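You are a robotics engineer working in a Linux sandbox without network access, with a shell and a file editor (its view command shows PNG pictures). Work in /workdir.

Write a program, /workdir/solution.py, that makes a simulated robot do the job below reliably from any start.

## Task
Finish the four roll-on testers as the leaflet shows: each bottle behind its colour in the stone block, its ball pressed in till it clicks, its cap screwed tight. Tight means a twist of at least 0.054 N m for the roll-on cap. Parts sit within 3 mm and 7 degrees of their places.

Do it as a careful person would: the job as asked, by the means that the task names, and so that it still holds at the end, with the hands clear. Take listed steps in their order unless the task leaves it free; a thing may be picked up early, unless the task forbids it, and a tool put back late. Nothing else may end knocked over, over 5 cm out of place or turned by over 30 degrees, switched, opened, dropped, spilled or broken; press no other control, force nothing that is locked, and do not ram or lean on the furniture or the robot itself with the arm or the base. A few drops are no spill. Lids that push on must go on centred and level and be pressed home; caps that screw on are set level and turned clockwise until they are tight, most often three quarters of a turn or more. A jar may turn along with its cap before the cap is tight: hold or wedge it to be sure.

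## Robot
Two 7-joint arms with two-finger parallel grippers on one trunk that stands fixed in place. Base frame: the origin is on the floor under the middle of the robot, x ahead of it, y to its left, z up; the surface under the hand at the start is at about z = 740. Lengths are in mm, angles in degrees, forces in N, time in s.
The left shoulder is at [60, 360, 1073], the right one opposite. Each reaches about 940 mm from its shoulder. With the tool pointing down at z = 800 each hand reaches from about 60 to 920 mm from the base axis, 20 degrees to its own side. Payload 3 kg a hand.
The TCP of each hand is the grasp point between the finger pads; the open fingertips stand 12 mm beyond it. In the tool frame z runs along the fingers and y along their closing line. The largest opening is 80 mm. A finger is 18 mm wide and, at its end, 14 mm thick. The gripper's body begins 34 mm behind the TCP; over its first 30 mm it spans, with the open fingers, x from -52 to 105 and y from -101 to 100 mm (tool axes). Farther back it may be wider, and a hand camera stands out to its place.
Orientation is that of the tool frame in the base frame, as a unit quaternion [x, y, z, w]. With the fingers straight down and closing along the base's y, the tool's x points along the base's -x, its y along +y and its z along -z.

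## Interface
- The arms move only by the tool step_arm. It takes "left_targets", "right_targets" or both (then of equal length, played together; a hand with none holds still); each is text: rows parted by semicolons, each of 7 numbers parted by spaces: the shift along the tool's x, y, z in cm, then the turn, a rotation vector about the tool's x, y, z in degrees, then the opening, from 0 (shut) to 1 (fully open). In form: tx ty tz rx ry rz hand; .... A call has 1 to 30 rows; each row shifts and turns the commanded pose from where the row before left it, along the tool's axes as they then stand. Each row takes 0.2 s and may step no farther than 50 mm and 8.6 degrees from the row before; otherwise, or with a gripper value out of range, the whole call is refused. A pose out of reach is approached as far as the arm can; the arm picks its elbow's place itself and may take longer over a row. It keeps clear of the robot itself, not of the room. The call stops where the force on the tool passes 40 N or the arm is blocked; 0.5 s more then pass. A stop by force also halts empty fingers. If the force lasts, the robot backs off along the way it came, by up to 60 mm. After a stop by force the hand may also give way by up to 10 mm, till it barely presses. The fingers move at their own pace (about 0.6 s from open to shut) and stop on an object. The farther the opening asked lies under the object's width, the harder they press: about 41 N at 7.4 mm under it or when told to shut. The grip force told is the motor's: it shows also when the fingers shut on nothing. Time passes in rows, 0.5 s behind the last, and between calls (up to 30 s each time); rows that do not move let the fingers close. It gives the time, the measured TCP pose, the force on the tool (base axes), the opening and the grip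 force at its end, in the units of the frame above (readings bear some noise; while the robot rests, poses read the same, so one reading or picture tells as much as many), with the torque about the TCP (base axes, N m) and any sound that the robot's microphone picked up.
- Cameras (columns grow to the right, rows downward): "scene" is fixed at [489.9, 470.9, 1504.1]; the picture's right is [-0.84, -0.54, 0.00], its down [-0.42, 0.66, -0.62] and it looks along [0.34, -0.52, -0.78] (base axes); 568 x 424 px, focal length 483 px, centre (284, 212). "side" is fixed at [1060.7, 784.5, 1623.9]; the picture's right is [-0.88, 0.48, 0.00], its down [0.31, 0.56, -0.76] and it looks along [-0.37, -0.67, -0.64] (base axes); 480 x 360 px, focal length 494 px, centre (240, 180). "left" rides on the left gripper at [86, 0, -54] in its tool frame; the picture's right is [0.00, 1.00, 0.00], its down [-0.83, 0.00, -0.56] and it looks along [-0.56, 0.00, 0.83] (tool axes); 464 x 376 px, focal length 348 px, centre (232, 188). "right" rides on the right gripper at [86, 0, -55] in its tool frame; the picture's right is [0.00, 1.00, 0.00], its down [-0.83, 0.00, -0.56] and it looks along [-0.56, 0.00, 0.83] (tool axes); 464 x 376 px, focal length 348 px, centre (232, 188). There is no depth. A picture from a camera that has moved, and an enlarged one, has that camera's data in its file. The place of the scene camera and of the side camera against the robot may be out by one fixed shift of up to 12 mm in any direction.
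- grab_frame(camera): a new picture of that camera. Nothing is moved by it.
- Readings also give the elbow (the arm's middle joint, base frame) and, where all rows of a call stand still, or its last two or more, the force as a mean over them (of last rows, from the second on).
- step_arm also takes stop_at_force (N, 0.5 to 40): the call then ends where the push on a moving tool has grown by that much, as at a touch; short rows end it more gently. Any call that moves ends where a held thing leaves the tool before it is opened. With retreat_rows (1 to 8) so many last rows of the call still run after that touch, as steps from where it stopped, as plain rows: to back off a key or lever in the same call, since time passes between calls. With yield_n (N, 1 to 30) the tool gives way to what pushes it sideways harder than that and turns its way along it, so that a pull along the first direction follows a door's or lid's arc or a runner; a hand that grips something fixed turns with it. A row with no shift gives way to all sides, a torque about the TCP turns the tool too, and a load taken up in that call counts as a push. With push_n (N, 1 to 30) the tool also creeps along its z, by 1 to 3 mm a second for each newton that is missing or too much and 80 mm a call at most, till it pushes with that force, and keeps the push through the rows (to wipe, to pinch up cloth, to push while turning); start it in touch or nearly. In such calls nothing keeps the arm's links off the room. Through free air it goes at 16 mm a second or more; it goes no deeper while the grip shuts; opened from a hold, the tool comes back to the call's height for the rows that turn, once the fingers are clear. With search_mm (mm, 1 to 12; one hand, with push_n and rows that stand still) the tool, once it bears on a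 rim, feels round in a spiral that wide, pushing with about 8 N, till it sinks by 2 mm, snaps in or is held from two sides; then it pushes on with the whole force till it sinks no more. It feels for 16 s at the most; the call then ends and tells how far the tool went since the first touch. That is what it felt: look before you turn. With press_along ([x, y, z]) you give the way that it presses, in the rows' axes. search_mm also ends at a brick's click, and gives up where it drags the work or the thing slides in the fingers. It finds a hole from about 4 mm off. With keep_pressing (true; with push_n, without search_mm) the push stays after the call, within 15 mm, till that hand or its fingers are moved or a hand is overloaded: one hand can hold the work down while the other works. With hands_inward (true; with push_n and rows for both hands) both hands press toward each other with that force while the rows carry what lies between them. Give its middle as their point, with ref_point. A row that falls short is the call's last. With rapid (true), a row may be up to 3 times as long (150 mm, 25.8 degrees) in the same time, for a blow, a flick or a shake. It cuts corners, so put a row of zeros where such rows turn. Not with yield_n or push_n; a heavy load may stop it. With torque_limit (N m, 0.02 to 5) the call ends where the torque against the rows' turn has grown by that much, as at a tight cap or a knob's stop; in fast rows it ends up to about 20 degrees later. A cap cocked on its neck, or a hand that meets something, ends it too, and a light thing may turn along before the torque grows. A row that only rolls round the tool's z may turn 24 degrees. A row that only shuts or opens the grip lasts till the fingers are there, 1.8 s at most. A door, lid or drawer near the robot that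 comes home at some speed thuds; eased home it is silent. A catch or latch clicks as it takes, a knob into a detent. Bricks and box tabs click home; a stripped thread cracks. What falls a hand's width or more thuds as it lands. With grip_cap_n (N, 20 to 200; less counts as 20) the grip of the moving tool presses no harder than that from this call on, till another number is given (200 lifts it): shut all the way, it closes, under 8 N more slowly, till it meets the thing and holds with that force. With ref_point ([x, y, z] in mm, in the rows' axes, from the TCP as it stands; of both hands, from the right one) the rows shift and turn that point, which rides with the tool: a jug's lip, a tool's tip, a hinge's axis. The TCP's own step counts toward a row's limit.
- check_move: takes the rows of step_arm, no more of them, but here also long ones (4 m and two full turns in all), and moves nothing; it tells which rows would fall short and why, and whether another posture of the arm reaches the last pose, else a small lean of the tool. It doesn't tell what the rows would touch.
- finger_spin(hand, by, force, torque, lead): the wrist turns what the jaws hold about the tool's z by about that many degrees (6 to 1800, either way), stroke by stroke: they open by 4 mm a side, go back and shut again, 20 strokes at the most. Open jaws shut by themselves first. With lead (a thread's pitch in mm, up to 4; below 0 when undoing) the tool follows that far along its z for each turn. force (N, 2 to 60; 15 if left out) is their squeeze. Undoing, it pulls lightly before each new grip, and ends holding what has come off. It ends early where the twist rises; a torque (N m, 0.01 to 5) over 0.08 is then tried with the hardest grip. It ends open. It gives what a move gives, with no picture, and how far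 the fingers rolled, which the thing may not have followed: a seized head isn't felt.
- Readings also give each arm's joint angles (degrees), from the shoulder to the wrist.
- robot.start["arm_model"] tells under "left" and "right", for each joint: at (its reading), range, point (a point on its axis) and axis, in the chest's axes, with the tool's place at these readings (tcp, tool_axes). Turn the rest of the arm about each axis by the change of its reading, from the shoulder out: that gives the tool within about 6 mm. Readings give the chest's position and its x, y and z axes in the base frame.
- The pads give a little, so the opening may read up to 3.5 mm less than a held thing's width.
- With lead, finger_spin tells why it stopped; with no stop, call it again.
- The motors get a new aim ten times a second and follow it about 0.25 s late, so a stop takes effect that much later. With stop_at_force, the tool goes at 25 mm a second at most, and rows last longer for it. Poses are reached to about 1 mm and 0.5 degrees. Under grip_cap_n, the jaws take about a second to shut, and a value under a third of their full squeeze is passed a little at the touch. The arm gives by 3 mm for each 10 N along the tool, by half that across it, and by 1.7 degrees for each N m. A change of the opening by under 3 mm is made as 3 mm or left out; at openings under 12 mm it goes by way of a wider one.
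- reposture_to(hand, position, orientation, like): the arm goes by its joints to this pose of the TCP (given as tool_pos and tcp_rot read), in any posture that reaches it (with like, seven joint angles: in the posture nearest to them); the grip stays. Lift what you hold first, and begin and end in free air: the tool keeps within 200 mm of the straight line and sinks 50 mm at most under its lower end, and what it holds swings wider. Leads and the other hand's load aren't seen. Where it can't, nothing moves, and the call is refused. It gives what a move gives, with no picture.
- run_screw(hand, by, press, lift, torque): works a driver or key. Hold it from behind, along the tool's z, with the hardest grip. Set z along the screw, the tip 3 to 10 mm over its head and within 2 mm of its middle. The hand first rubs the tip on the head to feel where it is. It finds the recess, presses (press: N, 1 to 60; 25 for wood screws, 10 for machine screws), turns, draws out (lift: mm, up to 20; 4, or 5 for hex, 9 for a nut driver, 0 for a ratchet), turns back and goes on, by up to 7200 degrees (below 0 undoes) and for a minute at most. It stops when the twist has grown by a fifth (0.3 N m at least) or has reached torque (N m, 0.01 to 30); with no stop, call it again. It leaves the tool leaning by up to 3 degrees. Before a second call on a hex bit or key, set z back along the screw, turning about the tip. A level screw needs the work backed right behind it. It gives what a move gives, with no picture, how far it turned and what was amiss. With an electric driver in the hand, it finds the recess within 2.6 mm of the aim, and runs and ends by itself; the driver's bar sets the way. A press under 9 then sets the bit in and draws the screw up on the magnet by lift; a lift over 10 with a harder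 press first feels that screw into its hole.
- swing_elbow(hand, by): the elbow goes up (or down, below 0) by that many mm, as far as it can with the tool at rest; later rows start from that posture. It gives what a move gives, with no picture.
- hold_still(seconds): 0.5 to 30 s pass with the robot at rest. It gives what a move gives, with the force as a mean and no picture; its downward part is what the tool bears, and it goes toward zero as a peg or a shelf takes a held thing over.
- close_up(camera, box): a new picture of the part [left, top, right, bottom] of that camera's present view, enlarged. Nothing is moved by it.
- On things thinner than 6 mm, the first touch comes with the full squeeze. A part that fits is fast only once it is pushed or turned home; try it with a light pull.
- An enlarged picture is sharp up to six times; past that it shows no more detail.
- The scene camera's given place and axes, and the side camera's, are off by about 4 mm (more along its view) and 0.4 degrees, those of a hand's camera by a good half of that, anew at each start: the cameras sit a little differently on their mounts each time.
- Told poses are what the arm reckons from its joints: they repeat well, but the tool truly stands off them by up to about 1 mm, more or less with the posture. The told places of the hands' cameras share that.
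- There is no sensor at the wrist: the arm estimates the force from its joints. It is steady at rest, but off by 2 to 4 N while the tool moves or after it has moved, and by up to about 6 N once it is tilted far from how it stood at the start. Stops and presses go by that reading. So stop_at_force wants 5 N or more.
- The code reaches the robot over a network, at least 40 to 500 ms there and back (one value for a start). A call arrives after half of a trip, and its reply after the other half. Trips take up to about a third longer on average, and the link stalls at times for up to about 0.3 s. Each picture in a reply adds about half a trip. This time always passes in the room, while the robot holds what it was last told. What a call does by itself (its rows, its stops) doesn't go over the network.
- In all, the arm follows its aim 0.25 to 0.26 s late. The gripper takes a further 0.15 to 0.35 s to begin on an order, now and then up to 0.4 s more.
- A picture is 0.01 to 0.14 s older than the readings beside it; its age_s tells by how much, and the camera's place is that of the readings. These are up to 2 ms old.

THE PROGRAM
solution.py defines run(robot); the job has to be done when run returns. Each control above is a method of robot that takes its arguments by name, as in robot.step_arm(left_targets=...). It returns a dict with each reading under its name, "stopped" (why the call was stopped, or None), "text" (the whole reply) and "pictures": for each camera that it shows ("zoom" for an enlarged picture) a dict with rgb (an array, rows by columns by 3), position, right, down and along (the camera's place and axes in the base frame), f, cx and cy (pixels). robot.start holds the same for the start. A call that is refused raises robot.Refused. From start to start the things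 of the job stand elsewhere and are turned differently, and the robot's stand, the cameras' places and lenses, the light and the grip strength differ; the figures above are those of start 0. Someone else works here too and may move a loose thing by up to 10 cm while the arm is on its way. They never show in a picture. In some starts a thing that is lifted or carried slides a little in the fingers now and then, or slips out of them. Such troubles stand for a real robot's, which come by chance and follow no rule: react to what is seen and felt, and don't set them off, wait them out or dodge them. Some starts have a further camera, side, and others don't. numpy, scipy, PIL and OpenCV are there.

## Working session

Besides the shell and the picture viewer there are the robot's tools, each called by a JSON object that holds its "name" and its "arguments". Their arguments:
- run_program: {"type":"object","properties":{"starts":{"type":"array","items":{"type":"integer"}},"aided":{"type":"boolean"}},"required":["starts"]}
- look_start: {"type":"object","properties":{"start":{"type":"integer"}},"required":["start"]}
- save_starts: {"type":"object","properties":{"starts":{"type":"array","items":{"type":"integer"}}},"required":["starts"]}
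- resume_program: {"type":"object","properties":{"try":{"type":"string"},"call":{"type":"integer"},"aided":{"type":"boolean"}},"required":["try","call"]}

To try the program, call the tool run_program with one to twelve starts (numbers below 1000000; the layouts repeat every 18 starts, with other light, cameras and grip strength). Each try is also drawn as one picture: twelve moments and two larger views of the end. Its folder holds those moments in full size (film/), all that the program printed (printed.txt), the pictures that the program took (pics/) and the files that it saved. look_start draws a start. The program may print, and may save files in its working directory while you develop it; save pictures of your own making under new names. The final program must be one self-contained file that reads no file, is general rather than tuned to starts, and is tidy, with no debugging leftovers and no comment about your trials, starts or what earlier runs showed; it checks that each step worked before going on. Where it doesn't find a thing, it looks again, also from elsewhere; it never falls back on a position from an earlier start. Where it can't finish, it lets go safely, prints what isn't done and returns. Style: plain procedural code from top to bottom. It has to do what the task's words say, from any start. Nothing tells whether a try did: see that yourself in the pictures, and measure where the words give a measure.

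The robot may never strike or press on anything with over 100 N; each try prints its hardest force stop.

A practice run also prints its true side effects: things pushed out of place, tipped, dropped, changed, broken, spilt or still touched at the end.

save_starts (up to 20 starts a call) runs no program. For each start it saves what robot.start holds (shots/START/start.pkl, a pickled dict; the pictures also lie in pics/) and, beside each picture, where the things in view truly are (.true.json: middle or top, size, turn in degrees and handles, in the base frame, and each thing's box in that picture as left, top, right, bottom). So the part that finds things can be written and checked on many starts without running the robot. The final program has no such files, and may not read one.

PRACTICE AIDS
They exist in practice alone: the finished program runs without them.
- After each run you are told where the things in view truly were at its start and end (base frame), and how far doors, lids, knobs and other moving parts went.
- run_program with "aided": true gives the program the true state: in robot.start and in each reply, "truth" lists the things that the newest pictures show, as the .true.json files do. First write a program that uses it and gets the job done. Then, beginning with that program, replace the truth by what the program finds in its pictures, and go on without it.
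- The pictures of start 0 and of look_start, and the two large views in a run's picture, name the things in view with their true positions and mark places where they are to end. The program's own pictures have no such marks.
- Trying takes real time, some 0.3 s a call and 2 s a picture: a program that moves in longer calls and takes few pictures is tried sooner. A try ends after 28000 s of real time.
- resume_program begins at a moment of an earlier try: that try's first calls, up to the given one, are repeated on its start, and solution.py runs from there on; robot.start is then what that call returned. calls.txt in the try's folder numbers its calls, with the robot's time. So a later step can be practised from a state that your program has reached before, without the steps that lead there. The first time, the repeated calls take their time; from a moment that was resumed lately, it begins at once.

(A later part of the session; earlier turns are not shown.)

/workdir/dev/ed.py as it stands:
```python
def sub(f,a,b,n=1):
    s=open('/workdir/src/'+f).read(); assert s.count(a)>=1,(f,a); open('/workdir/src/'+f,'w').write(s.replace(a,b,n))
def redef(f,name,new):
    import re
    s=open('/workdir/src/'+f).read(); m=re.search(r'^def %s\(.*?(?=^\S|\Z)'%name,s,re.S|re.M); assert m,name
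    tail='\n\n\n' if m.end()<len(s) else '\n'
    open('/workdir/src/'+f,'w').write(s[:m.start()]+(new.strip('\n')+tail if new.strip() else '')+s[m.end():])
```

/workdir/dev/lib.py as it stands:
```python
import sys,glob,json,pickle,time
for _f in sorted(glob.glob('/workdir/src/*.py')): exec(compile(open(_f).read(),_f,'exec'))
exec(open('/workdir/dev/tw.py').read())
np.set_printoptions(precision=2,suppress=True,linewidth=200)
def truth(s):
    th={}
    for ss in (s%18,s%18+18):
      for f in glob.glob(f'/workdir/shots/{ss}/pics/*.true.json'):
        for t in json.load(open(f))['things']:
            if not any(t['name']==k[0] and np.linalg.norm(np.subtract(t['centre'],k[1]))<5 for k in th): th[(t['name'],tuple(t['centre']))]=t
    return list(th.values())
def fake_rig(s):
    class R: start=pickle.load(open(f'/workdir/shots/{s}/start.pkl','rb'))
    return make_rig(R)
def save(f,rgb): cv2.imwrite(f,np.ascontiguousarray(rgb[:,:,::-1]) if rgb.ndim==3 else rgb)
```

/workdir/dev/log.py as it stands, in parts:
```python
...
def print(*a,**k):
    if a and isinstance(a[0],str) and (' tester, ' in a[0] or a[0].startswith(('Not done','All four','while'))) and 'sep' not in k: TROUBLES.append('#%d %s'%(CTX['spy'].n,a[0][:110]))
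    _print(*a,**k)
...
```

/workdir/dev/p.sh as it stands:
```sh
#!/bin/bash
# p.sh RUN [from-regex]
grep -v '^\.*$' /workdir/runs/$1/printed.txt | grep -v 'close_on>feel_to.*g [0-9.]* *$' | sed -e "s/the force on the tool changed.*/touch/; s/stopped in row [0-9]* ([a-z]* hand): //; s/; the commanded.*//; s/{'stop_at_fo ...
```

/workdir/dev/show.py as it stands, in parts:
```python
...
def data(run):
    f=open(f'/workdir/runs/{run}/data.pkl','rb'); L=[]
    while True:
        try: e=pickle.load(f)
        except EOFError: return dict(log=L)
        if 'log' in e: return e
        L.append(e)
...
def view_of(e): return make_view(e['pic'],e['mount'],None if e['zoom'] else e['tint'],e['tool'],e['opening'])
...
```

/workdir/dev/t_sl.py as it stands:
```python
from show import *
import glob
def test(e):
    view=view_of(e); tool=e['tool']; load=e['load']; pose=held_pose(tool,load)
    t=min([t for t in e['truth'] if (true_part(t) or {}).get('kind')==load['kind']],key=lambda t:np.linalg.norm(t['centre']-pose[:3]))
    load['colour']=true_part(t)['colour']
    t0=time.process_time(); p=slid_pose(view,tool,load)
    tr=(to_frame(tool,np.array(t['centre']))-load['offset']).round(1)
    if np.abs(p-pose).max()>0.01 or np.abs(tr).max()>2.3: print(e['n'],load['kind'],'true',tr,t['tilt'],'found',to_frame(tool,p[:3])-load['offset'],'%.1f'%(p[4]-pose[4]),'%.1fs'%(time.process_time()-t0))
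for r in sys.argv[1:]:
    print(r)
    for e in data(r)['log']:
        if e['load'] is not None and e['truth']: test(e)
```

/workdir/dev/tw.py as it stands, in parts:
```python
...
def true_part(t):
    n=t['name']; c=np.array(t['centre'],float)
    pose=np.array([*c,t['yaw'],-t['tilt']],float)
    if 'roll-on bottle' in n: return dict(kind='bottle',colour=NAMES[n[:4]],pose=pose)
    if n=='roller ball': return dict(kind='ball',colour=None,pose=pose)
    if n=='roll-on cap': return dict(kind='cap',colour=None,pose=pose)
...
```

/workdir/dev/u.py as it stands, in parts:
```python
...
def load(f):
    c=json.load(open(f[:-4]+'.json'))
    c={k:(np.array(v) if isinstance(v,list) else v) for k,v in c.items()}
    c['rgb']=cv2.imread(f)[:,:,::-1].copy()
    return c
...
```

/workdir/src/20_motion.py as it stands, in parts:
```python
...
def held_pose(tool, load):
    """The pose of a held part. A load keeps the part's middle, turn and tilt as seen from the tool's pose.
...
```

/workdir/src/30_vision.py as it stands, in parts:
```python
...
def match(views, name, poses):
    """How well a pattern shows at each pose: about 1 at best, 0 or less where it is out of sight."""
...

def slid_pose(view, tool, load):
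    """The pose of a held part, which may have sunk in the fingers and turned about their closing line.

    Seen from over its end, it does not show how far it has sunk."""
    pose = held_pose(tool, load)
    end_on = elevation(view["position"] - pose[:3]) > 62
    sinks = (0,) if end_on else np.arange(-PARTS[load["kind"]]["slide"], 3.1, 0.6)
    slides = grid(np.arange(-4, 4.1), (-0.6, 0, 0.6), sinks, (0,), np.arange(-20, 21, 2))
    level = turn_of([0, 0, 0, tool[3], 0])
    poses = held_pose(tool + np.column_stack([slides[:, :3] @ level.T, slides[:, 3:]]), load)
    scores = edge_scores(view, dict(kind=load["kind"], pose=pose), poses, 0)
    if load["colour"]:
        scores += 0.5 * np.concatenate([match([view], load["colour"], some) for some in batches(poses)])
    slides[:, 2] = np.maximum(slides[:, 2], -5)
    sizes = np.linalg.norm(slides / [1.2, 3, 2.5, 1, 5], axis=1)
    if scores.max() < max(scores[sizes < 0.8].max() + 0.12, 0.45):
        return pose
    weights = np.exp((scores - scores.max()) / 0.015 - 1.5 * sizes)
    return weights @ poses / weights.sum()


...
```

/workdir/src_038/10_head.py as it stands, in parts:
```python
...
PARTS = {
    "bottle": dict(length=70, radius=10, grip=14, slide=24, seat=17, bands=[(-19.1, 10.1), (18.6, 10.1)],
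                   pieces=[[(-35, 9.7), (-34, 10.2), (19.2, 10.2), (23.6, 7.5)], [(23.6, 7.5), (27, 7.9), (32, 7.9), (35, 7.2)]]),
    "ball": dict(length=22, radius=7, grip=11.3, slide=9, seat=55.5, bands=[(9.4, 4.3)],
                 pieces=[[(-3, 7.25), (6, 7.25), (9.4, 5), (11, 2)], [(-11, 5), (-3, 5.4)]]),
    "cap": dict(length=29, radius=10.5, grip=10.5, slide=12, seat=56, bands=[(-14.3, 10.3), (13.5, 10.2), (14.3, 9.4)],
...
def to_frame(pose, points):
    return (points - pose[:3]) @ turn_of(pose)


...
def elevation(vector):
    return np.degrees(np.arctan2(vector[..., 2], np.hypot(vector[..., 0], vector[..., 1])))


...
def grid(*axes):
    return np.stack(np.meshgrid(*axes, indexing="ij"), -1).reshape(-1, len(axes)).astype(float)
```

```bash
cd /workdir; dev/p.sh 040_start2 '#324' 230 | grep -v '^ *block\|^ *release\|reposture\|put_in>move\|label\|cap-bottle' | awk '/#5[0-9][0-9]/{exit} {print}' | head -48
```

```text
#324 INJECT drop ball at [ 728.9 -128. 862.5 -9.3 0. ]
pink tester, ball: injected
#350 SURVEY table 739.7 block [660. -33.3 767.7 9.6 0. ] holder [ 732.6 -240.4 761.7 -91.4 0. ] leaflet [842.4 -26.2 739.7 -71.6 0. ] missing 0 [{'bottle': 0, 'ball': 0}, {'bottle': 0}, {'bottle': 0, 'ball': 0}, {'bottle': 0}] 
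 cap[ 481 -153 750 99 -90]0.92 cap[ 558 -170 754 0 0]0.90 cap[ 678 -184 754 0 0]0.78 cap[ 607 -113 754 0 0]0.79 ball[ 818 -124 747 -2 -90]0.94S ball[ 685 -166 747 336 -90]0.92S
 RECOGNISE ball 3 from [ 685.2 -166.5 746.7 335.8 -90. ] -> [ 683.9 -166.5 746.7 345. -90. ] score 1.06 err [-0.1 0.5 -0.3] tilt 90
#362 plan ball right cost 76 [ 680.9 -170.5 754.2 53. 0. ] [527.5 150.7 754.2 60. 0. ] [0, -5, 14, -22] RELAY
 locate ball [ 691. -172.9 746.7 365.4 -90. ] moved [ 7. -6.4 -0. 20.4] q 0.44 err [ 7. -5.9 -0.3] tilt 90
green tester, ball: no hand has room to take the ball
#391 SURVEY table 739.7 block [660. -33.4 767.7 9.7 0. ] holder [ 732.5 -240.4 761.7 -91.4 0. ] leaflet [842.3 -25.4 739.7 -71.8 0. ] missing 0 [{'bottle': 0, 'ball': 0}, {'bottle': 0}, {'bottle': 0, 'ball': 0}, {'bottle': 0}] 
 cap[ 481 -153 750 100 -90]0.92 cap[ 558 -170 754 0 0]0.90 cap[ 678 -184 754 0 0]0.78 cap[ 607 -113 754 0 0]0.84 ball[ 818 -124 747 348 -90]0.94S ball[ 685 -167 747 -3 -90]0.93S
 RECOGNISE ball 3 from [ 817.6 -123.6 746.7 348.2 -90. ] -> [ 815.1 -123.6 746.7 175. -90. ] score 1.18 err [ 0.1 -0.6 -0.3] tilt 90
#405 plan ball right cost 7 [ 807.8 -122.9 755.6 -5. 10. ] [536.3 151.4 755.6 150. 10. ] [10] RELAY
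 locate ball [ 815.5 -123.9 746.7 176.6 -90. ] moved [ 0.4 -0.4 0. 1.6] q 0.92 err [ 0.5 -0.9 -0.3] tilt 90
 held: true-believed in tool frame [0.4 0.2 0.2] tilt 90 believed 90
 #415 654s set_down>feel_to r sf5 [536.4, 151.8, 755.3] F [-0.3, -1.0, 1.9] g 13.1 touch
 RECOGNISE ball 3 from [530. 155. 746.7 -30. -90. ] -> [531.2 157.5 746.7 330. -90. ] score 1.29 err [ 0.2 0.5 -0.3] tilt 90
#432 plan ball left cost 36 [537.6 153.8 757. -30. -45. ] [ 729. -1.9 830.5 -105. 45. ] [-45] 
 locate ball [531.1 157.1 746.7 329.2 -90. ] moved [-0.1 -0.4 0. -0.8] q 0.76 err [ 0.1 0.1 -0.3] tilt 90
 held: true-believed in tool frame [ 0.8 -0.4 -2.2] tilt 2 believed 0
 SLID [ 3.6 0.6 -2.2] 3.2457718504770736 err [ 0.6 -1.7 -1.2] tilt 2
 locate pink in block [726.3 -14.1 784.7 0. 0. ] moved [-0. -2.2 0. 0. ] q 0.76 err [ 1.3 -1.1 -0.3] tilt 0
 #451 718s put_in>feel_to l sf6 [730.9, 1.7, 840.5] F [1.1, 0.6, 1.1] g 13.1 touch
 #452 719s put_in>feel_to l sf6 [730.0, 1.6, 840.5] F [0.6, -0.4, -0.2] g 13.1 touch
 #453 736s put_in>press l {'push_n': 9, 'search_mm': 3} [732.5, 1.1, 839.0] F [0.1, -0.3, 6.0] g 13.1 
 held: true-believed in tool frame [-0.1 -0.5 3.4] tilt 12 believed -0
 locate pink in block [726.4 -14.7 784.7 0. 0. ] moved [ 0.1 -2.8 0. 0. ] q 0.71 err [ 1.4 -1.7 -0.3] tilt 0
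 #458 743s put_in>feel_to l sf6 [730.4, 1.7, 839.3] F [2.1, 2.5, 0.8] g 13.1 touch
 #459 744s put_in>feel_to l sf6 [730.4, 1.3, 839.5] F [1.6, 0.8, 1.1] g 13.1 touch
 #460 761s put_in>press l {'push_n': 9, 'search_mm': 5} [726.6, -3.1, 833.8] F [3.1, 0.1, 3.9] g 13.1 it sank and bears again, or is held from two sides
 #461 763s press l p28 [729.3, -4.3, 832.2] F [-1.5, -1.5, 26.6] g 13.4 
 locate pink in block [727.2 -13.9 784.7 0. 0. ] moved [ 0.9 -2. 0. 0. ] q 0.81 err [ 1.2 -0.9 -0.3] tilt 0
 sits_home ball 3 False
#467 arc left [726.3 -11.9 834.5 -15. 0. ] -15.0 look -15.0
 locate pink in block [727.4 -13.4 784.7 0. 0. ] moved [ 0.6 -0.8 -0. 0. ] q 0.71 err [ 1.4 -0.4 -0.3] tilt 0
 #473 781s push_home>tap>feel_to l sf5 [728.0, -13.8, 848.7] F [2.3, -0.9, -0.6] g 0.0 touch
 #474 782s push_home>tap>feel_to l sf5 [727.2, -14.0, 848.9] F [0.8, -0.6, 0.1] g 0.0 touch
 #475 784s push_home>tap>press l p30 [730.3, -17.0, 847.8] F [-1.6, -0.7, 28.3] g 0.0 
 tap ball rise 2.3 tilt 0.0 true z [725.0, -17.0, 826.0]
 RECOGNISE ball 3 from [ 684.7 -166.6 746.7 -3.4 -90. ] -> [ 683.5 -166.6 746.7 345. -90. ] score 1.17 err [-0.5 0.4 -0.3] tilt 90
green tester, ball: no hand has room to take the ball
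```

```bash
cd /workdir; grep -n '40 N\|passed\|blocked' runs/040_start4/printed.txt | cut -c1-260; dev/p.sh 040_start4 . 230 | grep -v '^ *block\|^ *release\|label\|cap-bottle' | grep -B9 -A5 '40 N\|passed\|blocked' | head -40
```

```text
128:  #336 451s bring>set_down>feel_to r {'stop_at_force': 5} [485.7, -292.0, 753.6] F [1.3, 0.3, 0.6] g 13.4 stopped in row 3 (right hand): the force on the tool passed its limit at 40 N (the readings are from after the 
 #309 reposture left j3 23 -> [18.7, 18.2, -0.1, 86.0, 7.2, 96.6, 18.1] 
#314 SURVEY table 740.4 block [642.6 69. 768.4 -63.2 0. ] holder [ 768.1 -158.8 762.4 -84.5 0. ] leaflet [845.2 87.1 740.4 -83.4 0. ] missing 0 [{'bottle': 0, 'ball': 0}, {'bottle': 0}, {'bottle': 0, 'ball': 0}, {'bottle': 0}] 
 cap[ 503 -104 755 0 0]0.88 cap[ 598 -124 751 91 -90]0.85 cap[525 18 755 0 0]0.85 cap[ 672 -165 755 0 0]0.80 ball[ 670 -107 747 36 -90]0.95S ball[ 771 -196 769 198 -90]0.90S
 RECOGNISE ball 3 from [ 669.6 -106.6 747.4 35.7 -90. ] -> [ 670.9 -105.3 747.4 45. -90. ] score 1.18 err [0.9 0.7 0.4] tilt 90
#324 plan ball right cost 2 [ 676.1 -100.2 754.9 45. 0. ] [ 486.3 -291.4 754.9 30. 0. ] [0] RELAY
 #326 reposture right j3 33 -> [15.8, 32.6, 7.4, 101.6, -5.2, 46.0, -78.8] 
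 locate ball [ 670.4 -105.6 747.4 39.6 -90. ] moved [-0.5 -0.2 -0. -5.4] q 0.83 err [0.4 0.4 0.4] tilt 90
 held: true-believed in tool frame [0.2 0.2 0.4] tilt 90 believed -90
 SLID [ 3. 0.6 -0.3] 10.275961411994658 err [ 2.2 1.7 -0.7] tilt 90
 #336 451s set_down>feel_to r sf5 [485.7, -292.0, 753.6] F [1.3, 0.3, 0.6] g 13.4 the force on the tool passed its limit at 40 N (the readings are from after the 
 #341 reposture right j3 -14 -> [-2.7, 5.3, 12.8, 142.5, -7.0, 42.1, -14.1] 
 RECOGNISE ball 3 from [ 480. -295. 747.4 30. -90. ] -> [ 476.2 -296.2 747.4 30. -90. ] score 1.20 err [-0.8 0.8 0.4] tilt 90
#350 plan ball right cost 43 [ 482.6 -292.6 757.9 30. -40. ] [631. 91.4 831.2 15. 50. ] [-40] 
 locate ball [ 476.8 -296. 747.4 31.2 -90. ] moved [0.5 0.3 0. 1.2] q 0.79 err [-0.2 1. 0.4] tilt 90
 held: true-believed in tool frame [ 0.6 0. -0.3] tilt 1 believed -0
```

```bash
cd /workdir; f(){ dev/p.sh $1 "$2" 200 | grep -v '^ *block\|reposture\|label\|cap-bottle' | head -$3 | sed 's/put_in>//; s/true-believed in tool frame//'; echo; }; f 040_start2 '#432 plan' 16; dev/p.sh 040_start0 . 200 | grep -v '^ *block\|reposture' | grep -B32 -m1 'does not go into' | sed 's/put_in>//; s/true-believed in tool frame//' | grep -v ' move '; echo;  dev/p.sh 040_start10 . 200 | grep -v '^ *block\|reposture' | grep -B34 -m1 'does not go into' | sed 's/put_in>//; s/true-believed in tool frame//' | grep -v ' move '
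```

```text
#432 plan ball left cost 36 [537.6 153.8 757. -30. -45. ] [ 729. -1.9 830.5 -105. 45. ] [-45] 
 locate ball [531.1 157.1 746.7 329.2 -90. ] moved [-0.1 -0.4 0. -0.8] q 0.76 err [ 0.1 0.1 -0.3] tilt 90
 held:  [ 0.8 -0.4 -2.2] tilt 2 believed 0
 SLID [ 3.6 0.6 -2.2] 3.2457718504770736 err [ 0.6 -1.7 -1.2] tilt 2
 locate pink in block [726.3 -14.1 784.7 0. 0. ] moved [-0. -2.2 0. 0. ] q 0.76 err [ 1.3 -1.1 -0.3] tilt 0
 release [ 729.7 1.1 833.5 -105. 41.8]
 #449 716s move l sf12 [729.1, 0.5, 846.7] F [1.9, 0.2, -1.3] g 13.1 
 #450 717s move l sf12 [729.5, 1.6, 846.6] F [0.4, -0.8, -0.4] g 13.1 
 #451 718s feel_to l sf6 [730.9, 1.7, 840.5] F [1.1, 0.6, 1.1] g 13.1 touch
 #452 719s feel_to l sf6 [730.0, 1.6, 840.5] F [0.6, -0.4, -0.2] g 13.1 touch
 #453 736s press l {'push_n': 9, 'search_mm': 3} [732.5, 1.1, 839.0] F [0.1, -0.3, 6.0] g 13.1 
 held:  [-0.1 -0.5 3.4] tilt 12 believed -0
 locate pink in block [726.4 -14.7 784.7 0. 0. ] moved [ 0.1 -2.8 0. 0. ] q 0.71 err [ 1.4 -1.7 -0.3] tilt 0
 release [ 729.9 1. 833.5 -105. 41.8]
 #457 742s move l sf12 [729.7, 1.2, 846.4] F [1.1, -1.5, -0.8] g 13.1 
 #458 743s feel_to l sf6 [730.4, 1.7, 839.3] F [2.1, 2.5, 0.8] g 13.1 touch

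#424 SURVEY table 740.2 block [747. -18.4 768.2 163.2 0. ] holder [ 787.8 -194.1 762.2 -95.5 0. ] leaflet [895.8 44.3 740.2 -92.3 0. ] missing 1 [{'bottle': 0}, {'bottle': 0, 'ball': 0}, {'bottle': 0,
 ball[ 801 -121 765 0 0]0.60S cap[575 -84 751 65 -90]0.87 cap[602 21 751 145 -90]0.85 cap[ 734 -124 755 0 0]0.70S cap[ 716 -171 755 0 0]0.76 ball[ 712 -109 751 0 0]0.95S
 RECOGNISE ball 3 from [ 800.9 -121.4 765.2 0. 0. ] -> [ 803.4 -122.6 769.2 320. -90. ] score 1.22 err [0.4 0.4 0.2] tilt 90
#437 plan ball right cost 32 [ 809. -127.3 777.5 140. -5. ] [ 512.3 -245. 755.5 180. -5. ] [-5] RELAY
 locate ball [ 803.5 -122.8 769.2 318.3 -90. ] moved [ 0.1 -0.2 0. -1.7] q 0.82 err [0.5 0.2 0.2] tilt 90
 held:  [ 1. -0. -0.2] tilt 90 believed 90
 #450 640s set_down>feel_to r sf5 [512.5, -244.4, 755.8] F [-0.4, 0.2, 2.2] g 12.6 touch
 RECOGNISE ball 3 from [ 505. -245. 747.2 0. -90. ] -> [ 505. -242.5 747.2 0. -90. ] score 1.30 err [ 0. -0.5 0.2] tilt 90
#463 plan ball right cost 38 [ 512.3 -242.5 757.6 0. -45. ] [810.2 -58.3 831. 90. 45. ] [-45] 
 locate ball [ 504.5 -242.4 747.2 -1.9 -90. ] moved [-0.5 0.1 0. -1.9] q 0.70 err [-0.5 -0.4 0.2] tilt 90
 held:  [ 0.5 -0.2 -0.2] tilt 2 believed -0
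 SLID [ 3.3 -0.6 0.3] 4.597847259800688 err [0.4 2.8 0.1] tilt 2
 locate purple in block [810.2 -46.4 785.2 -0. 0. ] moved [ 0. 1.6 -0.1 -0. ] q 0.76 err [0.2 1.6 0.2] tilt 0
 release [809.6 -60.9 831.8 90. 40.4]
 #477 694s feel_to r sf6 [810.3, -60.4, 839.1] F [-1.8, 1.2, 1.6] g 12.8 touch
 #478 695s feel_to r sf6 [810.4, -61.2, 839.0] F [-2.1, 1.8, 2.2] g 12.8 touch
 #479 713s press r {'push_n': 9, 'search_mm': 3} [810.9, -63.6, 839.2] F [-1.1, 2.1, 8.5] g 12.8 
 held:  [-1.1 0.1 1.6] tilt 5 believed -0
 locate purple in block [810.2 -46. 785.2 -0. 0. ] moved [ 0.1 1.9 -0. -0. ] q 0.65 err [0.2 1. 0.2] tilt 0
 release [809.6 -60.9 831.8 90. 40.4]
 #484 719s feel_to r sf6 [809.8, -60.7, 839.4] F [-2.6, 1.1, 0.3] g 12.8 touch
 #485 721s feel_to r sf6 [809.6, -60.7, 839.3] F [-1.7, 2.3, 1.5] g 12.8 touch
 #486 738s press r {'push_n': 9, 'search_mm': 5} [805.4, -62.1, 839.0] F [-0.6, 0.3, 8.1] g 12.8 
 held:  [-1. 0.8 1.1] tilt 5 believed 0
 locate purple in block [810.7 -45.8 785.1 0. 0. ] moved [ 0.6 2.1 -0.1 0. ] q 0.74 err [0.7 1.2 0.1] tilt 0
 release [810.1 -60.9 831.8 90. 40.4]
 #491 745s feel_to r sf6 [811.2, -60.6, 839.0] F [-3.2, 0.6, -0.1] g 12.8 touch
 #492 746s feel_to r sf6 [810.9, -60.5, 839.0] F [-3.4, 1.9, -0.3] g 12.8 touch
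 #493 764s press r {'push_n': 9, 'search_mm': 7} [809.3, -55.4, 839.6] F [-4.8, -0.2, 9.4] g 12.8 
purple tester, ball: the ball does not go into its place

 RECOGNISE ball 3 from [617. 47.5 746.5 133.4 -90. ] -> [618.3 47.5 746.5 310. -90. ] score 1.17 err [ 1.3 -0.5 -0.5] tilt 90
#466 plan ball right cost 40 [616.7 49.3 755.1 130. -8. ] [ 477.6 -295. 755.1 180. -8. ] [-8, np.float64(-9.68), 8] RELAY
 locate ball [616.1 47.3 746.5 309.9 -90. ] moved [-2.2 -0.2 0. -0.1] q 0.78 err [-0.9 -0.7 -0.5] tilt 90
 held:  [-1.1 -0.7 0.3] tilt 91 believed 90
 #479 728s set_down>feel_to r sf5 [477.7, -294.9, 755.2] F [0.5, 0.8, 1.1] g 13.0 touch
 RECOGNISE ball 3 from [ 480. -295. 746.5 0. -90. ] -> [ 480. -295. 746.5 0. -90. ] score 1.28 err [-1. -1. -0.5] tilt 90
#492 plan ball right cost 46 [ 487.3 -295. 756.8 0. -45. ] [569.1 103.5 830.3 120. 45. ] [-45] 
 locate ball [ 479.1 -294.7 746.5 -2.1 -90. ] moved [-0.9 0.3 0. -2.1] q 0.68 err [-1.9 -0.7 -0.5] tilt 90
 held:  [ 0.7 -0.7 2.4] tilt 0 believed 0
 locate green in block [560.9 115.7 784.5 -0. 0. ] moved [-3. 3.3 -0. -0. ] q 0.78 err [-2.1 1.7 -0.5] tilt 0
 release [568.2 103. 830.3 120. 45. ]
 #509 785s feel_to r sf6 [568.0, 103.3, 836.4] F [0.4, 1.8, 2.9] g 13.1 touch
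 #510 786s feel_to r sf6 [568.6, 103.3, 836.4] F [-0.7, 1.3, 2.9] g 13.1 touch
 #511 804s press r {'push_n': 9, 'search_mm': 3} [570.8, 103.7, 836.7] F [-1.5, -0.7, 10.1] g 13.1 
 held:  [0.9 0. 2.3] tilt 0 believed 0
 locate green in block [560.8 116.1 784.5 0. 0. ] moved [-3.1 3.6 0. 0. ] q 0.75 err [-1.2 2.1 -0.5] tilt 0
 release [568.3 103. 830.3 120. 45. ]
 #518 813s feel_to r sf6 [568.5, 103.7, 836.6] F [-0.6, 0.5, 2.0] g 13.1 touch
 #519 814s feel_to r sf6 [568.9, 103.1, 836.5] F [-0.6, -0.3, 2.2] g 13.1 touch
 #520 831s press r {'push_n': 9, 'search_mm': 5} [565.8, 99.9, 836.8] F [2.3, -0.3, 10.9] g 13.1 
 held:  [ 1.2 -0.5 2. ] tilt 0 believed 0
 locate green in block [561.5 115. 784.5 0. 0. ] moved [-2.4 2.6 -0. 0. ] q 0.74 err [-1.5 1. -0.5] tilt 0
 release [568.4 103.1 830.3 120. 45. ]
 #527 840s feel_to r sf6 [568.0, 103.0, 836.6] F [0.0, -0.3, 2.4] g 13.1 touch
 #528 841s feel_to r sf6 [568.5, 102.8, 836.4] F [-0.9, -1.5, 2.6] g 13.1 touch
 #529 858s press r {'push_n': 9, 'search_mm': 7} [572.9, 99.3, 836.3] F [-0.4, 0.3, 11.7] g 13.1 
green tester, ball: the ball does not go into its place
```

```bash
cd /workdir; python3 - <<'E'
import re,glob
for f in sorted(glob.glob('runs/03[5-9]*/printed.txt')+glob.glob('runs/040*/printed.txt')):
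    kind=None; out=[]
    for l in open(f):
        m=re.match(r'#\d+ plan (\w+)',l)
        if m: kind=m[1]
        m=re.match(r'\s+release \[(.*)\]',l)
        if m: rel=[float(x) for x in m[1].split()]
        m=re.search(r"search_mm': (\d)\} \[(.*?)\]",l)
        if m:
            p=[float(x) for x in m[2].split(',')]; out.append('%s t%.0f s%s dz%.0f d%.1f'%(kind,rel[4],m[1],p[2]-rel[2],((p[0]-rel[0])**2+(p[1]-rel[1])**2)**.5))
    if out: print(f[5:16],' | '.join(out))
E
python3 - <<'E'
import re,glob,collections
C=collections.Counter()
for f in sorted(glob.glob('/workdir/runs/03[5-9]*/printed.txt')+glob.glob('/workdir/runs/040*/printed.txt')):
    for l in open(f):
        m=re.match(r'#\d+ plan (\w+)',l)
        if m: kind=m[1] if m[1] in('ball','cap') else 'bottle'
        m=re.match(r'\s+release \[(.*)\]',l)
        if m: t=float(m[1].split()[4]); C[kind,'flat' if t>30 else 'steep' if t<-30 else 'usual']+=1
print(C)
E
```

```text
035_start15 purple t0 s3 dz1 d5.5 | orange t34 s3 dz1 d2.2 | ball t-0 s3 dz7 d1.9 | ball t-0 s5 dz7 d6.1 | ball t-0 s7 dz7 d7.5 | ball t0 s3 dz7 d2.1 | ball t0 s5 dz8 d4.3 | ball t0 s7 dz8 d6.0 | ball t0 s3 dz8 d3.9 | ball t0 s5 dz8 d5.5 | ball t0 s7 dz8 d6.6
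035_start2/ purple t0 s3 dz-0 d3.1
035_start7/ orange t-0 s3 dz-1 d1.1
037_start10 orange t0 s3 dz-0 d0.9
037_start14 green t8 s3 dz-0 d1.6
037_start16 purple t-0 s3 dz15 d2.2 | purple t-0 s5 dz14 d2.5 | purple t-0 s7 dz14 d4.2
037_start17 orange t-0 s3 dz0 d4.5 | pink t-0 s3 dz-0 d3.2
037_start4/ purple t0 s3 dz0 d0.6
038_start12 green t0 s3 dz0 d1.7
038_start3/ purple t1 s3 dz16 d2.2 | purple t1 s5 dz-2 d5.1
038_start6/ pink t0 s3 dz-0 d3.4
038_start9/ purple t-0 s3 dz0 d0.9
039_start1/ green t-3 s3 dz-3 d3.7
039_start12 orange t-0 s3 dz1 d0.9
039_start6/ orange t0 s3 dz1 d0.3
039_start8/ pink t-0 s3 dz0 d2.8
040_start0/ ball t40 s3 dz7 d3.0 | ball t40 s5 dz7 d4.4 | ball t40 s7 dz8 d5.6
040_start10 ball t45 s3 dz6 d2.7 | ball t45 s5 dz6 d4.0 | ball t45 s7 dz6 d5.9
040_start2/ green t-4 s3 dz-3 d4.2 | ball t42 s3 dz6 d2.8 | ball t42 s5 dz0 d5.3 | cap t50 s3 dz20 d1.1
040_start4/ purple t0 s3 dz-0 d1.1
Counter({('bottle', 'usual'): 115, ('ball', 'usual'): 108, ('cap', 'usual'): 70, ('cap', 'flat'): 32, ('ball', 'flat'): 19, ('bottle', 'flat'): 6, ('cap', 'steep'): 3, ('bottle', 'steep'): 3, ('ball', 'steep'): 1})
```

```bash
cd /workdir/dev; cat > t_sl2.py <<'E'
from show import *
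import os
out=[]
for run in sorted(os.listdir('/workdir/runs')):
    if not run.startswith(('037','038','039','04')) or not os.path.exists(f'/workdir/runs/{run}/data.pkl'): continue
    for e in data(run)['log']:
        ld=e['load']
        if e['zoom'] or ld is None or not e.get('truth'): continue
        ld.setdefault('turn',0); ld.setdefault('colour',None)
        hp=held_pose(e['tool'],ld); T=[t for t in e['truth'] if (true_part(t) or {}).get('kind')==ld['kind']]
        if not T: continue
        t=min(T,key=lambda t:np.linalg.norm(t['centre']-hp[:3]))
        if np.linalg.norm(t['centre']-hp[:3])>30: continue
        if ld['kind']=='bottle': ld['colour']=true_part(t)['colour']
        e.pop('world'); e['truth']=[t]; out.append((run,e,t))
pickle.dump(out,open('/tmp/held.pkl','wb')); print(len(out))
E
python3 t_sl2.py
python3 - <<'E'
from ed import *
sub('30_vision.py','''    Seen from over its end, it does not show how far it has sunk."""
    pose = held_pose(tool, load)
    end_on = elevation(view["position"] - pose[:3]) > 62
    sinks = (0,) if end_on else np.arange(-PARTS[load["kind"]]["slide"], 3.1, 0.6)
    slides = grid(np.arange(-4, 4.1), (-0.6, 0, 0.6), sinks, (0,), np.arange(-20, 21, 2))
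''','''    What would move it along the line of sight does not show, and is left out."""
    pose = held_pose(tool, load)
    steepness = elevation(view["position"] - pose[:3])
    sinks = np.arange(-PARTS[load["kind"]]["slide"], 3.1, 0.6) if steepness < 62 else (0,)
    shifts = np.arange(-4, 4.1) if steepness > 12 else (0,)
    tilts = np.arange(-20, 21, 2) if steepness > 12 or load["kind"] == "bottle" else (0,)
    slides = grid(shifts, (-0.6, 0, 0.6), sinks, (0,), tilts)
''')
E
cat > t_sl3.py <<'E'
from show import *
import collections
C=collections.Counter()
for run,e,t in pickle.load(open('/tmp/held.pkl','rb'))[int(sys.argv[1])::2]:
    ld=e['load']; hp=held_pose(e['tool'],ld)
    if abs(hp[4])>45: continue
    v=view_of(e); p=slid_pose(v,e['tool'],ld); lv=e['tool']*[1,1,1,1,0]; c=to_frame(lv,np.array(t['centre']))
    a,b=to_frame(lv,hp[:3])-c,to_frame(lv,p[:3])-c; ch=np.abs(p-hp).max()>0.01; C[ld['kind'],ch]+=1
    if ch or np.linalg.norm(a)>2.7 or t['tilt']>4: print(run[1:],e['n'],ld['kind'],'t%.0f'%e['tool'][4],'before',a.round(),round(hp[4]),'after',*((b.round(),round(p[4])) if ch else ('same',)),'true',t['tilt'])
print(C)
E
(python3 t_sl3.py 0 > /tmp/a.txt & python3 t_sl3.py 1 > /tmp/b.txt; wait); cat /tmp/a.txt /tmp/b.txt | sort -k3,3 -k1,2 | sed 's/  */ /g; s/\. / /g; s/\.\]/]/g'
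```

```text
359
Counter({('bottle', np.False_): 50, ('ball', np.False_): 48, ('cap', np.False_): 43, ('bottle', np.True_): 5, ('cap', np.True_): 3, ('ball', np.True_): 2})
Counter({('ball', np.False_): 54, ('bottle', np.False_): 50, ('cap', np.False_): 48, ('bottle', np.True_): 7, ('ball', np.True_): 2})
38_start1 475 ball t0 before [1 0 0] 0 after same true 179
38_start8 368 ball t0 before [ 5 -0 -9] 0 after [ 7 -1 -8] -1 true 0
38_start9 388 ball t0 before [ 1 1 -0] 0 after same true 179
39_start12 260 ball t-0 before [-0 1 -1] 0 after [0 0 1] 2 true 1
39_start3 437 ball t-65 before [-2 1 -3] 0 after same true 0
39_start3 439 ball t-54 before [-2 -1 -7] 0 after same true 11
39_start3 441 ball t-61 before [ -5 -2 -15] 0 after [ -5 -2 -12] -10 true 5
39_start3 448 ball t-55 before [ -5 -1 -21] 0 after same true 11
40_start0 482 ball t40 before [ 2 -0 -0] 0 after same true 5
40_start0 489 ball t41 before [ 1 -1 -0] 0 after same true 5
40_start2 456 ball t42 before [ 2 1 -3] 0 after same true 12
40_start7 391 ball t-65 before [ 0 -1 -2] 0 after [-1 -1 -2] 1 true 0
37_start16 107 bottle t0 before [-0 0 14] 0 after [ 0 0 -0] 0 true 1
37_start16 187 bottle t0 before [-2 1 16] 0 after [0 1 1] 1 true 1
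37_start16 193 bottle t0 before [-3 -1 13] 0 after [-2 0 2] 5 true 4
37_start16 85 bottle t0 before [-1 0 15] 0 after [ 0 -0 -1] 0 true 0
37_start16 92 bottle t0 before [ 0 1 15] 0 after [ 1 1 -2] -5 true 2
37_start16 98 bottle t0 before [ 1 1 13] 0 after [ 1 -0 -1] -4 true 4
38_start3 87 bottle t-0 before [-1 -0 14] 0 after [-1 -0 -5] -5 true 0
38_start3 89 bottle t5 before [-1 -0 -5] 0 after [ 1 -1 -3] 4 true 5
38_start3 97 bottle t1 before [ 3 -1 -3] 0 after same true 5
38_start6 267 bottle t-65 before [ 0 -0 1] 0 after [-1 -1 1] 0 true 0
38_start6 269 bottle t-61 before [-2 -0 -2] 0 after same true 4
38_start6 271 bottle t-59 before [-4 0 -8] 0 after [-2 0 -8] 2 true 6
38_start8 266 bottle t-0 before [ 3 0 -1] 0 after same true 1
39_start1 119 bottle t-0 before [1 0 1] 0 after [ 2 0 -3] 3 true 1
40_start2 93 bottle t0 before [1 0 0] 0 after [ 3 0 -3] 4 true 1
37_start17 527 cap t55 before [2 2 0] 0 after same true 1
37_start4 478 cap t-65 before [1 0 1] 0 after [-0 0 1] -4 true 1
37_start4 480 cap t-60 before [-1 0 1] 0 after same true 5
39_start1 791 cap t24 before [-1 0 1] 0 after [ 1 -0 -1] -8 true 0
39_start1 793 cap t32 before [ 1 -1 -1] 0 after same true 8
40_start2 901 cap t50 before [ 1 -1 -2] 0 after same true 6
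40_start4 648 cap t-65 before [1 0 1] 0 after [-0 0 2] -5 true 1
40_start4 650 cap t-59 before [-1 -0 1] 0 after same true 5
```

```bash
cd /workdir/dev; cat > t_sl4.py <<'E'
from show import *
import lib,inspect as I
src=open('/workdir/src/30_vision.py').read(); i=src.index('def slid_pose'); src=src[i:src.index('\n\n\n',i)]
src=src.replace("    if scores.max() <","    G[:]=scores.max(),scores[sizes<0.8].max()\n    if scores.max() <"); G=[]; exec(src)
rows=[]
for run,e,t in pickle.load(open('/tmp/held.pkl','rb'))[int(sys.argv[1])::2]:
    ld=e['load']; hp=held_pose(e['tool'],ld)
    if abs(hp[4])>45 or t['tilt']>90: continue
    v=view_of(e); p=slid_pose(v,e['tool'],ld); lv=e['tool']*[1,1,1,1,0]; c=to_frame(lv,np.array(t['centre']))
    a,b=to_frame(lv,hp[:3])-c,to_frame(lv,p[:3])-c
    if G[0]-G[1]>0.1 or np.linalg.norm(a)>3 or t['tilt']>3: print(ld['kind'],'gain %.2f best %.2f'%(G[0]-G[1],G[0]),run[1:],e['n'],'t%.0f'%e['tool'][4],a.round().astype(int),'true',t['tilt'],'>',b.round().astype(int),round(p[4]))
E
(python3 t_sl4.py 0 > /tmp/a.txt & python3 t_sl4.py 1 > /tmp/b.txt; wait); cat /tmp/a.txt /tmp/b.txt | sort | sed 's/  */ /g'; grep -n "run\|037\|035" t_sl.py | head -5
```

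```text
ball gain 0.00 best 0.80 40_start2 456 t42 [ 2 1 -3] true 12 > [ 2 1 -3] 0
ball gain 0.00 best 0.85 40_start0 489 t41 [ 1 -1 0] true 5 > [ 1 -1 0] 0
ball gain 0.00 best 0.87 40_start0 482 t40 [2 0 0] true 5 > [2 0 0] 0
ball gain 0.05 best 0.81 39_start3 439 t-54 [-2 -1 -7] true 11 > [-2 -1 -7] 0
ball gain 0.05 best 0.81 39_start3 448 t-55 [ -5 -1 -21] true 11 > [ -5 -1 -21] 0
ball gain 0.07 best 0.68 39_start3 437 t-65 [-2 1 -3] true 0 > [-2 1 -3] 0
ball gain 0.09 best 0.62 40_start0 603 t16 [-2 0 2] true 4 > [-2 0 2] 0
ball gain 0.17 best 0.92 40_start7 391 t-65 [ 0 -1 -2] true 0 > [-1 -1 -2] 1
ball gain 0.19 best 0.89 39_start3 441 t-61 [ -5 -2 -15] true 5 > [ -5 -2 -12] -10
ball gain 0.22 best 0.73 39_start12 260 t-0 [ 0 1 -1] true 1 > [0 0 1] 2
ball gain 0.25 best 0.59 38_start8 368 t0 [ 5 0 -9] true 0 > [ 7 -1 -8] -1
bottle gain 0.09 best 0.76 38_start6 269 t-61 [-2 0 -2] true 4 > [-2 0 -2] 0
bottle gain 0.10 best 1.06 38_start3 97 t1 [ 3 -1 -3] true 5 > [ 3 -1 -3] 0
bottle gain 0.12 best 0.62 40_start10 219 t-65 [ 0 1 -2] true 0 > [ 0 1 -2] 0
bottle gain 0.12 best 1.15 37_start10 117 t0 [ 1 0 -1] true 0 > [ 1 0 -1] 0
bottle gain 0.13 best 1.24 40_start2 93 t0 [1 0 0] true 1 > [ 3 0 -3] 4
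bottle gain 0.15 best 1.17 39_start1 119 t-0 [1 0 1] true 1 > [ 2 0 -3] 3
bottle gain 0.16 best 0.70 38_start6 267 t-65 [0 0 1] true 0 > [-1 -1 1] 0
bottle gain 0.27 best 1.09 37_start16 98 t0 [ 1 1 13] true 4 > [ 1 0 -1] -4
bottle gain 0.28 best 1.09 37_start16 92 t0 [ 0 1 15] true 2 > [ 1 1 -2] -5
bottle gain 0.28 best 1.10 37_start16 85 t0 [-1 0 15] true 0 > [ 0 0 -1] 0
bottle gain 0.29 best 1.15 38_start3 89 t5 [-1 0 -5] true 5 > [ 1 -1 -3] 4
bottle gain 0.33 best 1.12 37_start16 187 t0 [-2 1 16] true 1 > [0 1 1] 1
bottle gain 0.34 best 1.10 38_start3 87 t-0 [-1 0 14] true 0 > [-1 0 -5] -5
bottle gain 0.43 best 0.80 38_start6 271 t-59 [-4 0 -8] true 6 > [-2 0 -8] 2
bottle gain 0.51 best 1.14 37_start16 193 t0 [-3 -1 13] true 4 > [-2 0 2] 5
bottle gain 0.51 best 1.31 37_start16 107 t0 [ 0 0 14] true 1 > [0 0 0] 0
cap gain 0.00 best 0.85 37_start4 480 t-60 [-1 0 1] true 5 > [-1 0 1] 0
cap gain 0.00 best 0.86 39_start1 793 t32 [ 1 -1 -1] true 8 > [ 1 -1 -1] 0
cap gain 0.00 best 0.93 40_start4 650 t-59 [-1 0 1] true 5 > [-1 0 1] 0
cap gain 0.03 best 0.42 40_start2 901 t50 [ 1 -1 -2] true 6 > [ 1 -1 -2] 0
cap gain 0.12 best 0.78 39_start1 791 t24 [-1 0 1] true 0 > [ 1 0 -1] -8
cap gain 0.18 best 0.86 37_start4 478 t-65 [1 0 1] true 1 > [0 0 1] -4
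cap gain 0.21 best 0.83 40_start4 648 t-65 [1 0 1] true 1 > [0 0 2] -5
```

```bash
cd /workdir/dev; cp /tmp/held.pkl /tmp/held_a.pkl; sed -i "s/run.startswith(('037','038','039','04'))/run.startswith(tuple(sys.argv[1:]))/" t_sl2.py; python3 t_sl2.py 035 036 034 033 2>&1 | tail -3; (python3 t_sl4.py 0 > /tmp/a.txt 2>&1 & python3 t_sl4.py 1 > /tmp/b.txt 2>&1; wait); cat /tmp/a.txt /tmp/b.txt | sort | sed 's/  */ /g' | tail -30
```

```text
48
bottle gain 0.14 best 1.20 35_start10 126 t0 [1 0 1] true 1 > [ 3 0 -2] 3
```

```bash
cd /workdir/dev; cat > t_sl5.py <<'E'
from show import *
import collections
src=open('/workdir/src/30_vision.py').read(); i=src.index('def slid_pose'); src=src[i:src.index('\n\n\n',i)]
src=src.replace("    if scores.max() <","    G[:]=scores.max(),scores[sizes<0.8].max()\n    if scores.max() <"); G=[]; exec(src)
sink,tilt=float(sys.argv[1]),float(sys.argv[2]); R=collections.defaultdict(list)
for run,e,t in pickle.load(open('/tmp/held_a.pkl','rb'))[::3]:
    ld=e['load']; hp=held_pose(e['tool'],ld)
    if abs(hp[4])>2 or t['tilt']>2 or np.linalg.norm(hp[:3]-t['centre'])>2.2 or abs(e['tool'][4])>25: continue
    fake=held_pose(e['tool']+[0,0,sink,0,tilt],ld); l2=dict(ld,offset=to_frame(e['tool'],fake[:3]),tilt=fake[4]-e['tool'][4])
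    p=slid_pose(view_of(e),e['tool'],l2); R[ld['kind']].append((G[0]-G[1],np.linalg.norm((p-hp)[:3]),abs(p[4]-hp[4])))
for k,r in R.items(): print(sink,tilt,k,len(r),np.percentile(r,[5,25,50,90],axis=0).T.round(2).tolist())
E
(python3 t_sl5.py 5 0 > /tmp/a.txt 2>&1 & python3 t_sl5.py 2 10 > /tmp/b.txt 2>&1; wait); cat /tmp/a.txt /tmp/b.txt
```

```text
5.0 0.0 bottle 28 [[0.21, 0.24, 0.27, 0.42], [0.47, 0.88, 1.45, 2.91], [0.19, 0.62, 1.29, 3.49]]
5.0 0.0 ball 23 [[0.26, 0.31, 0.36, 0.51], [0.43, 0.88, 1.36, 2.08], [0.43, 1.06, 1.75, 2.44]]
5.0 0.0 cap 20 [[0.5, 0.62, 0.68, 0.76], [0.45, 0.6, 0.84, 1.7], [0.09, 0.64, 0.87, 1.81]]
2.0 10.0 bottle 28 [[0.37, 0.44, 0.49, 0.56], [0.63, 0.92, 1.36, 2.89], [0.21, 0.51, 1.38, 3.7]]
2.0 10.0 ball 23 [[0.23, 0.25, 0.35, 0.54], [0.54, 0.91, 1.04, 2.18], [1.14, 1.89, 2.15, 3.36]]
2.0 10.0 cap 20 [[0.26, 0.37, 0.45, 0.52], [0.4, 0.54, 0.87, 1.77], [0.06, 0.31, 0.74, 1.46]]
```

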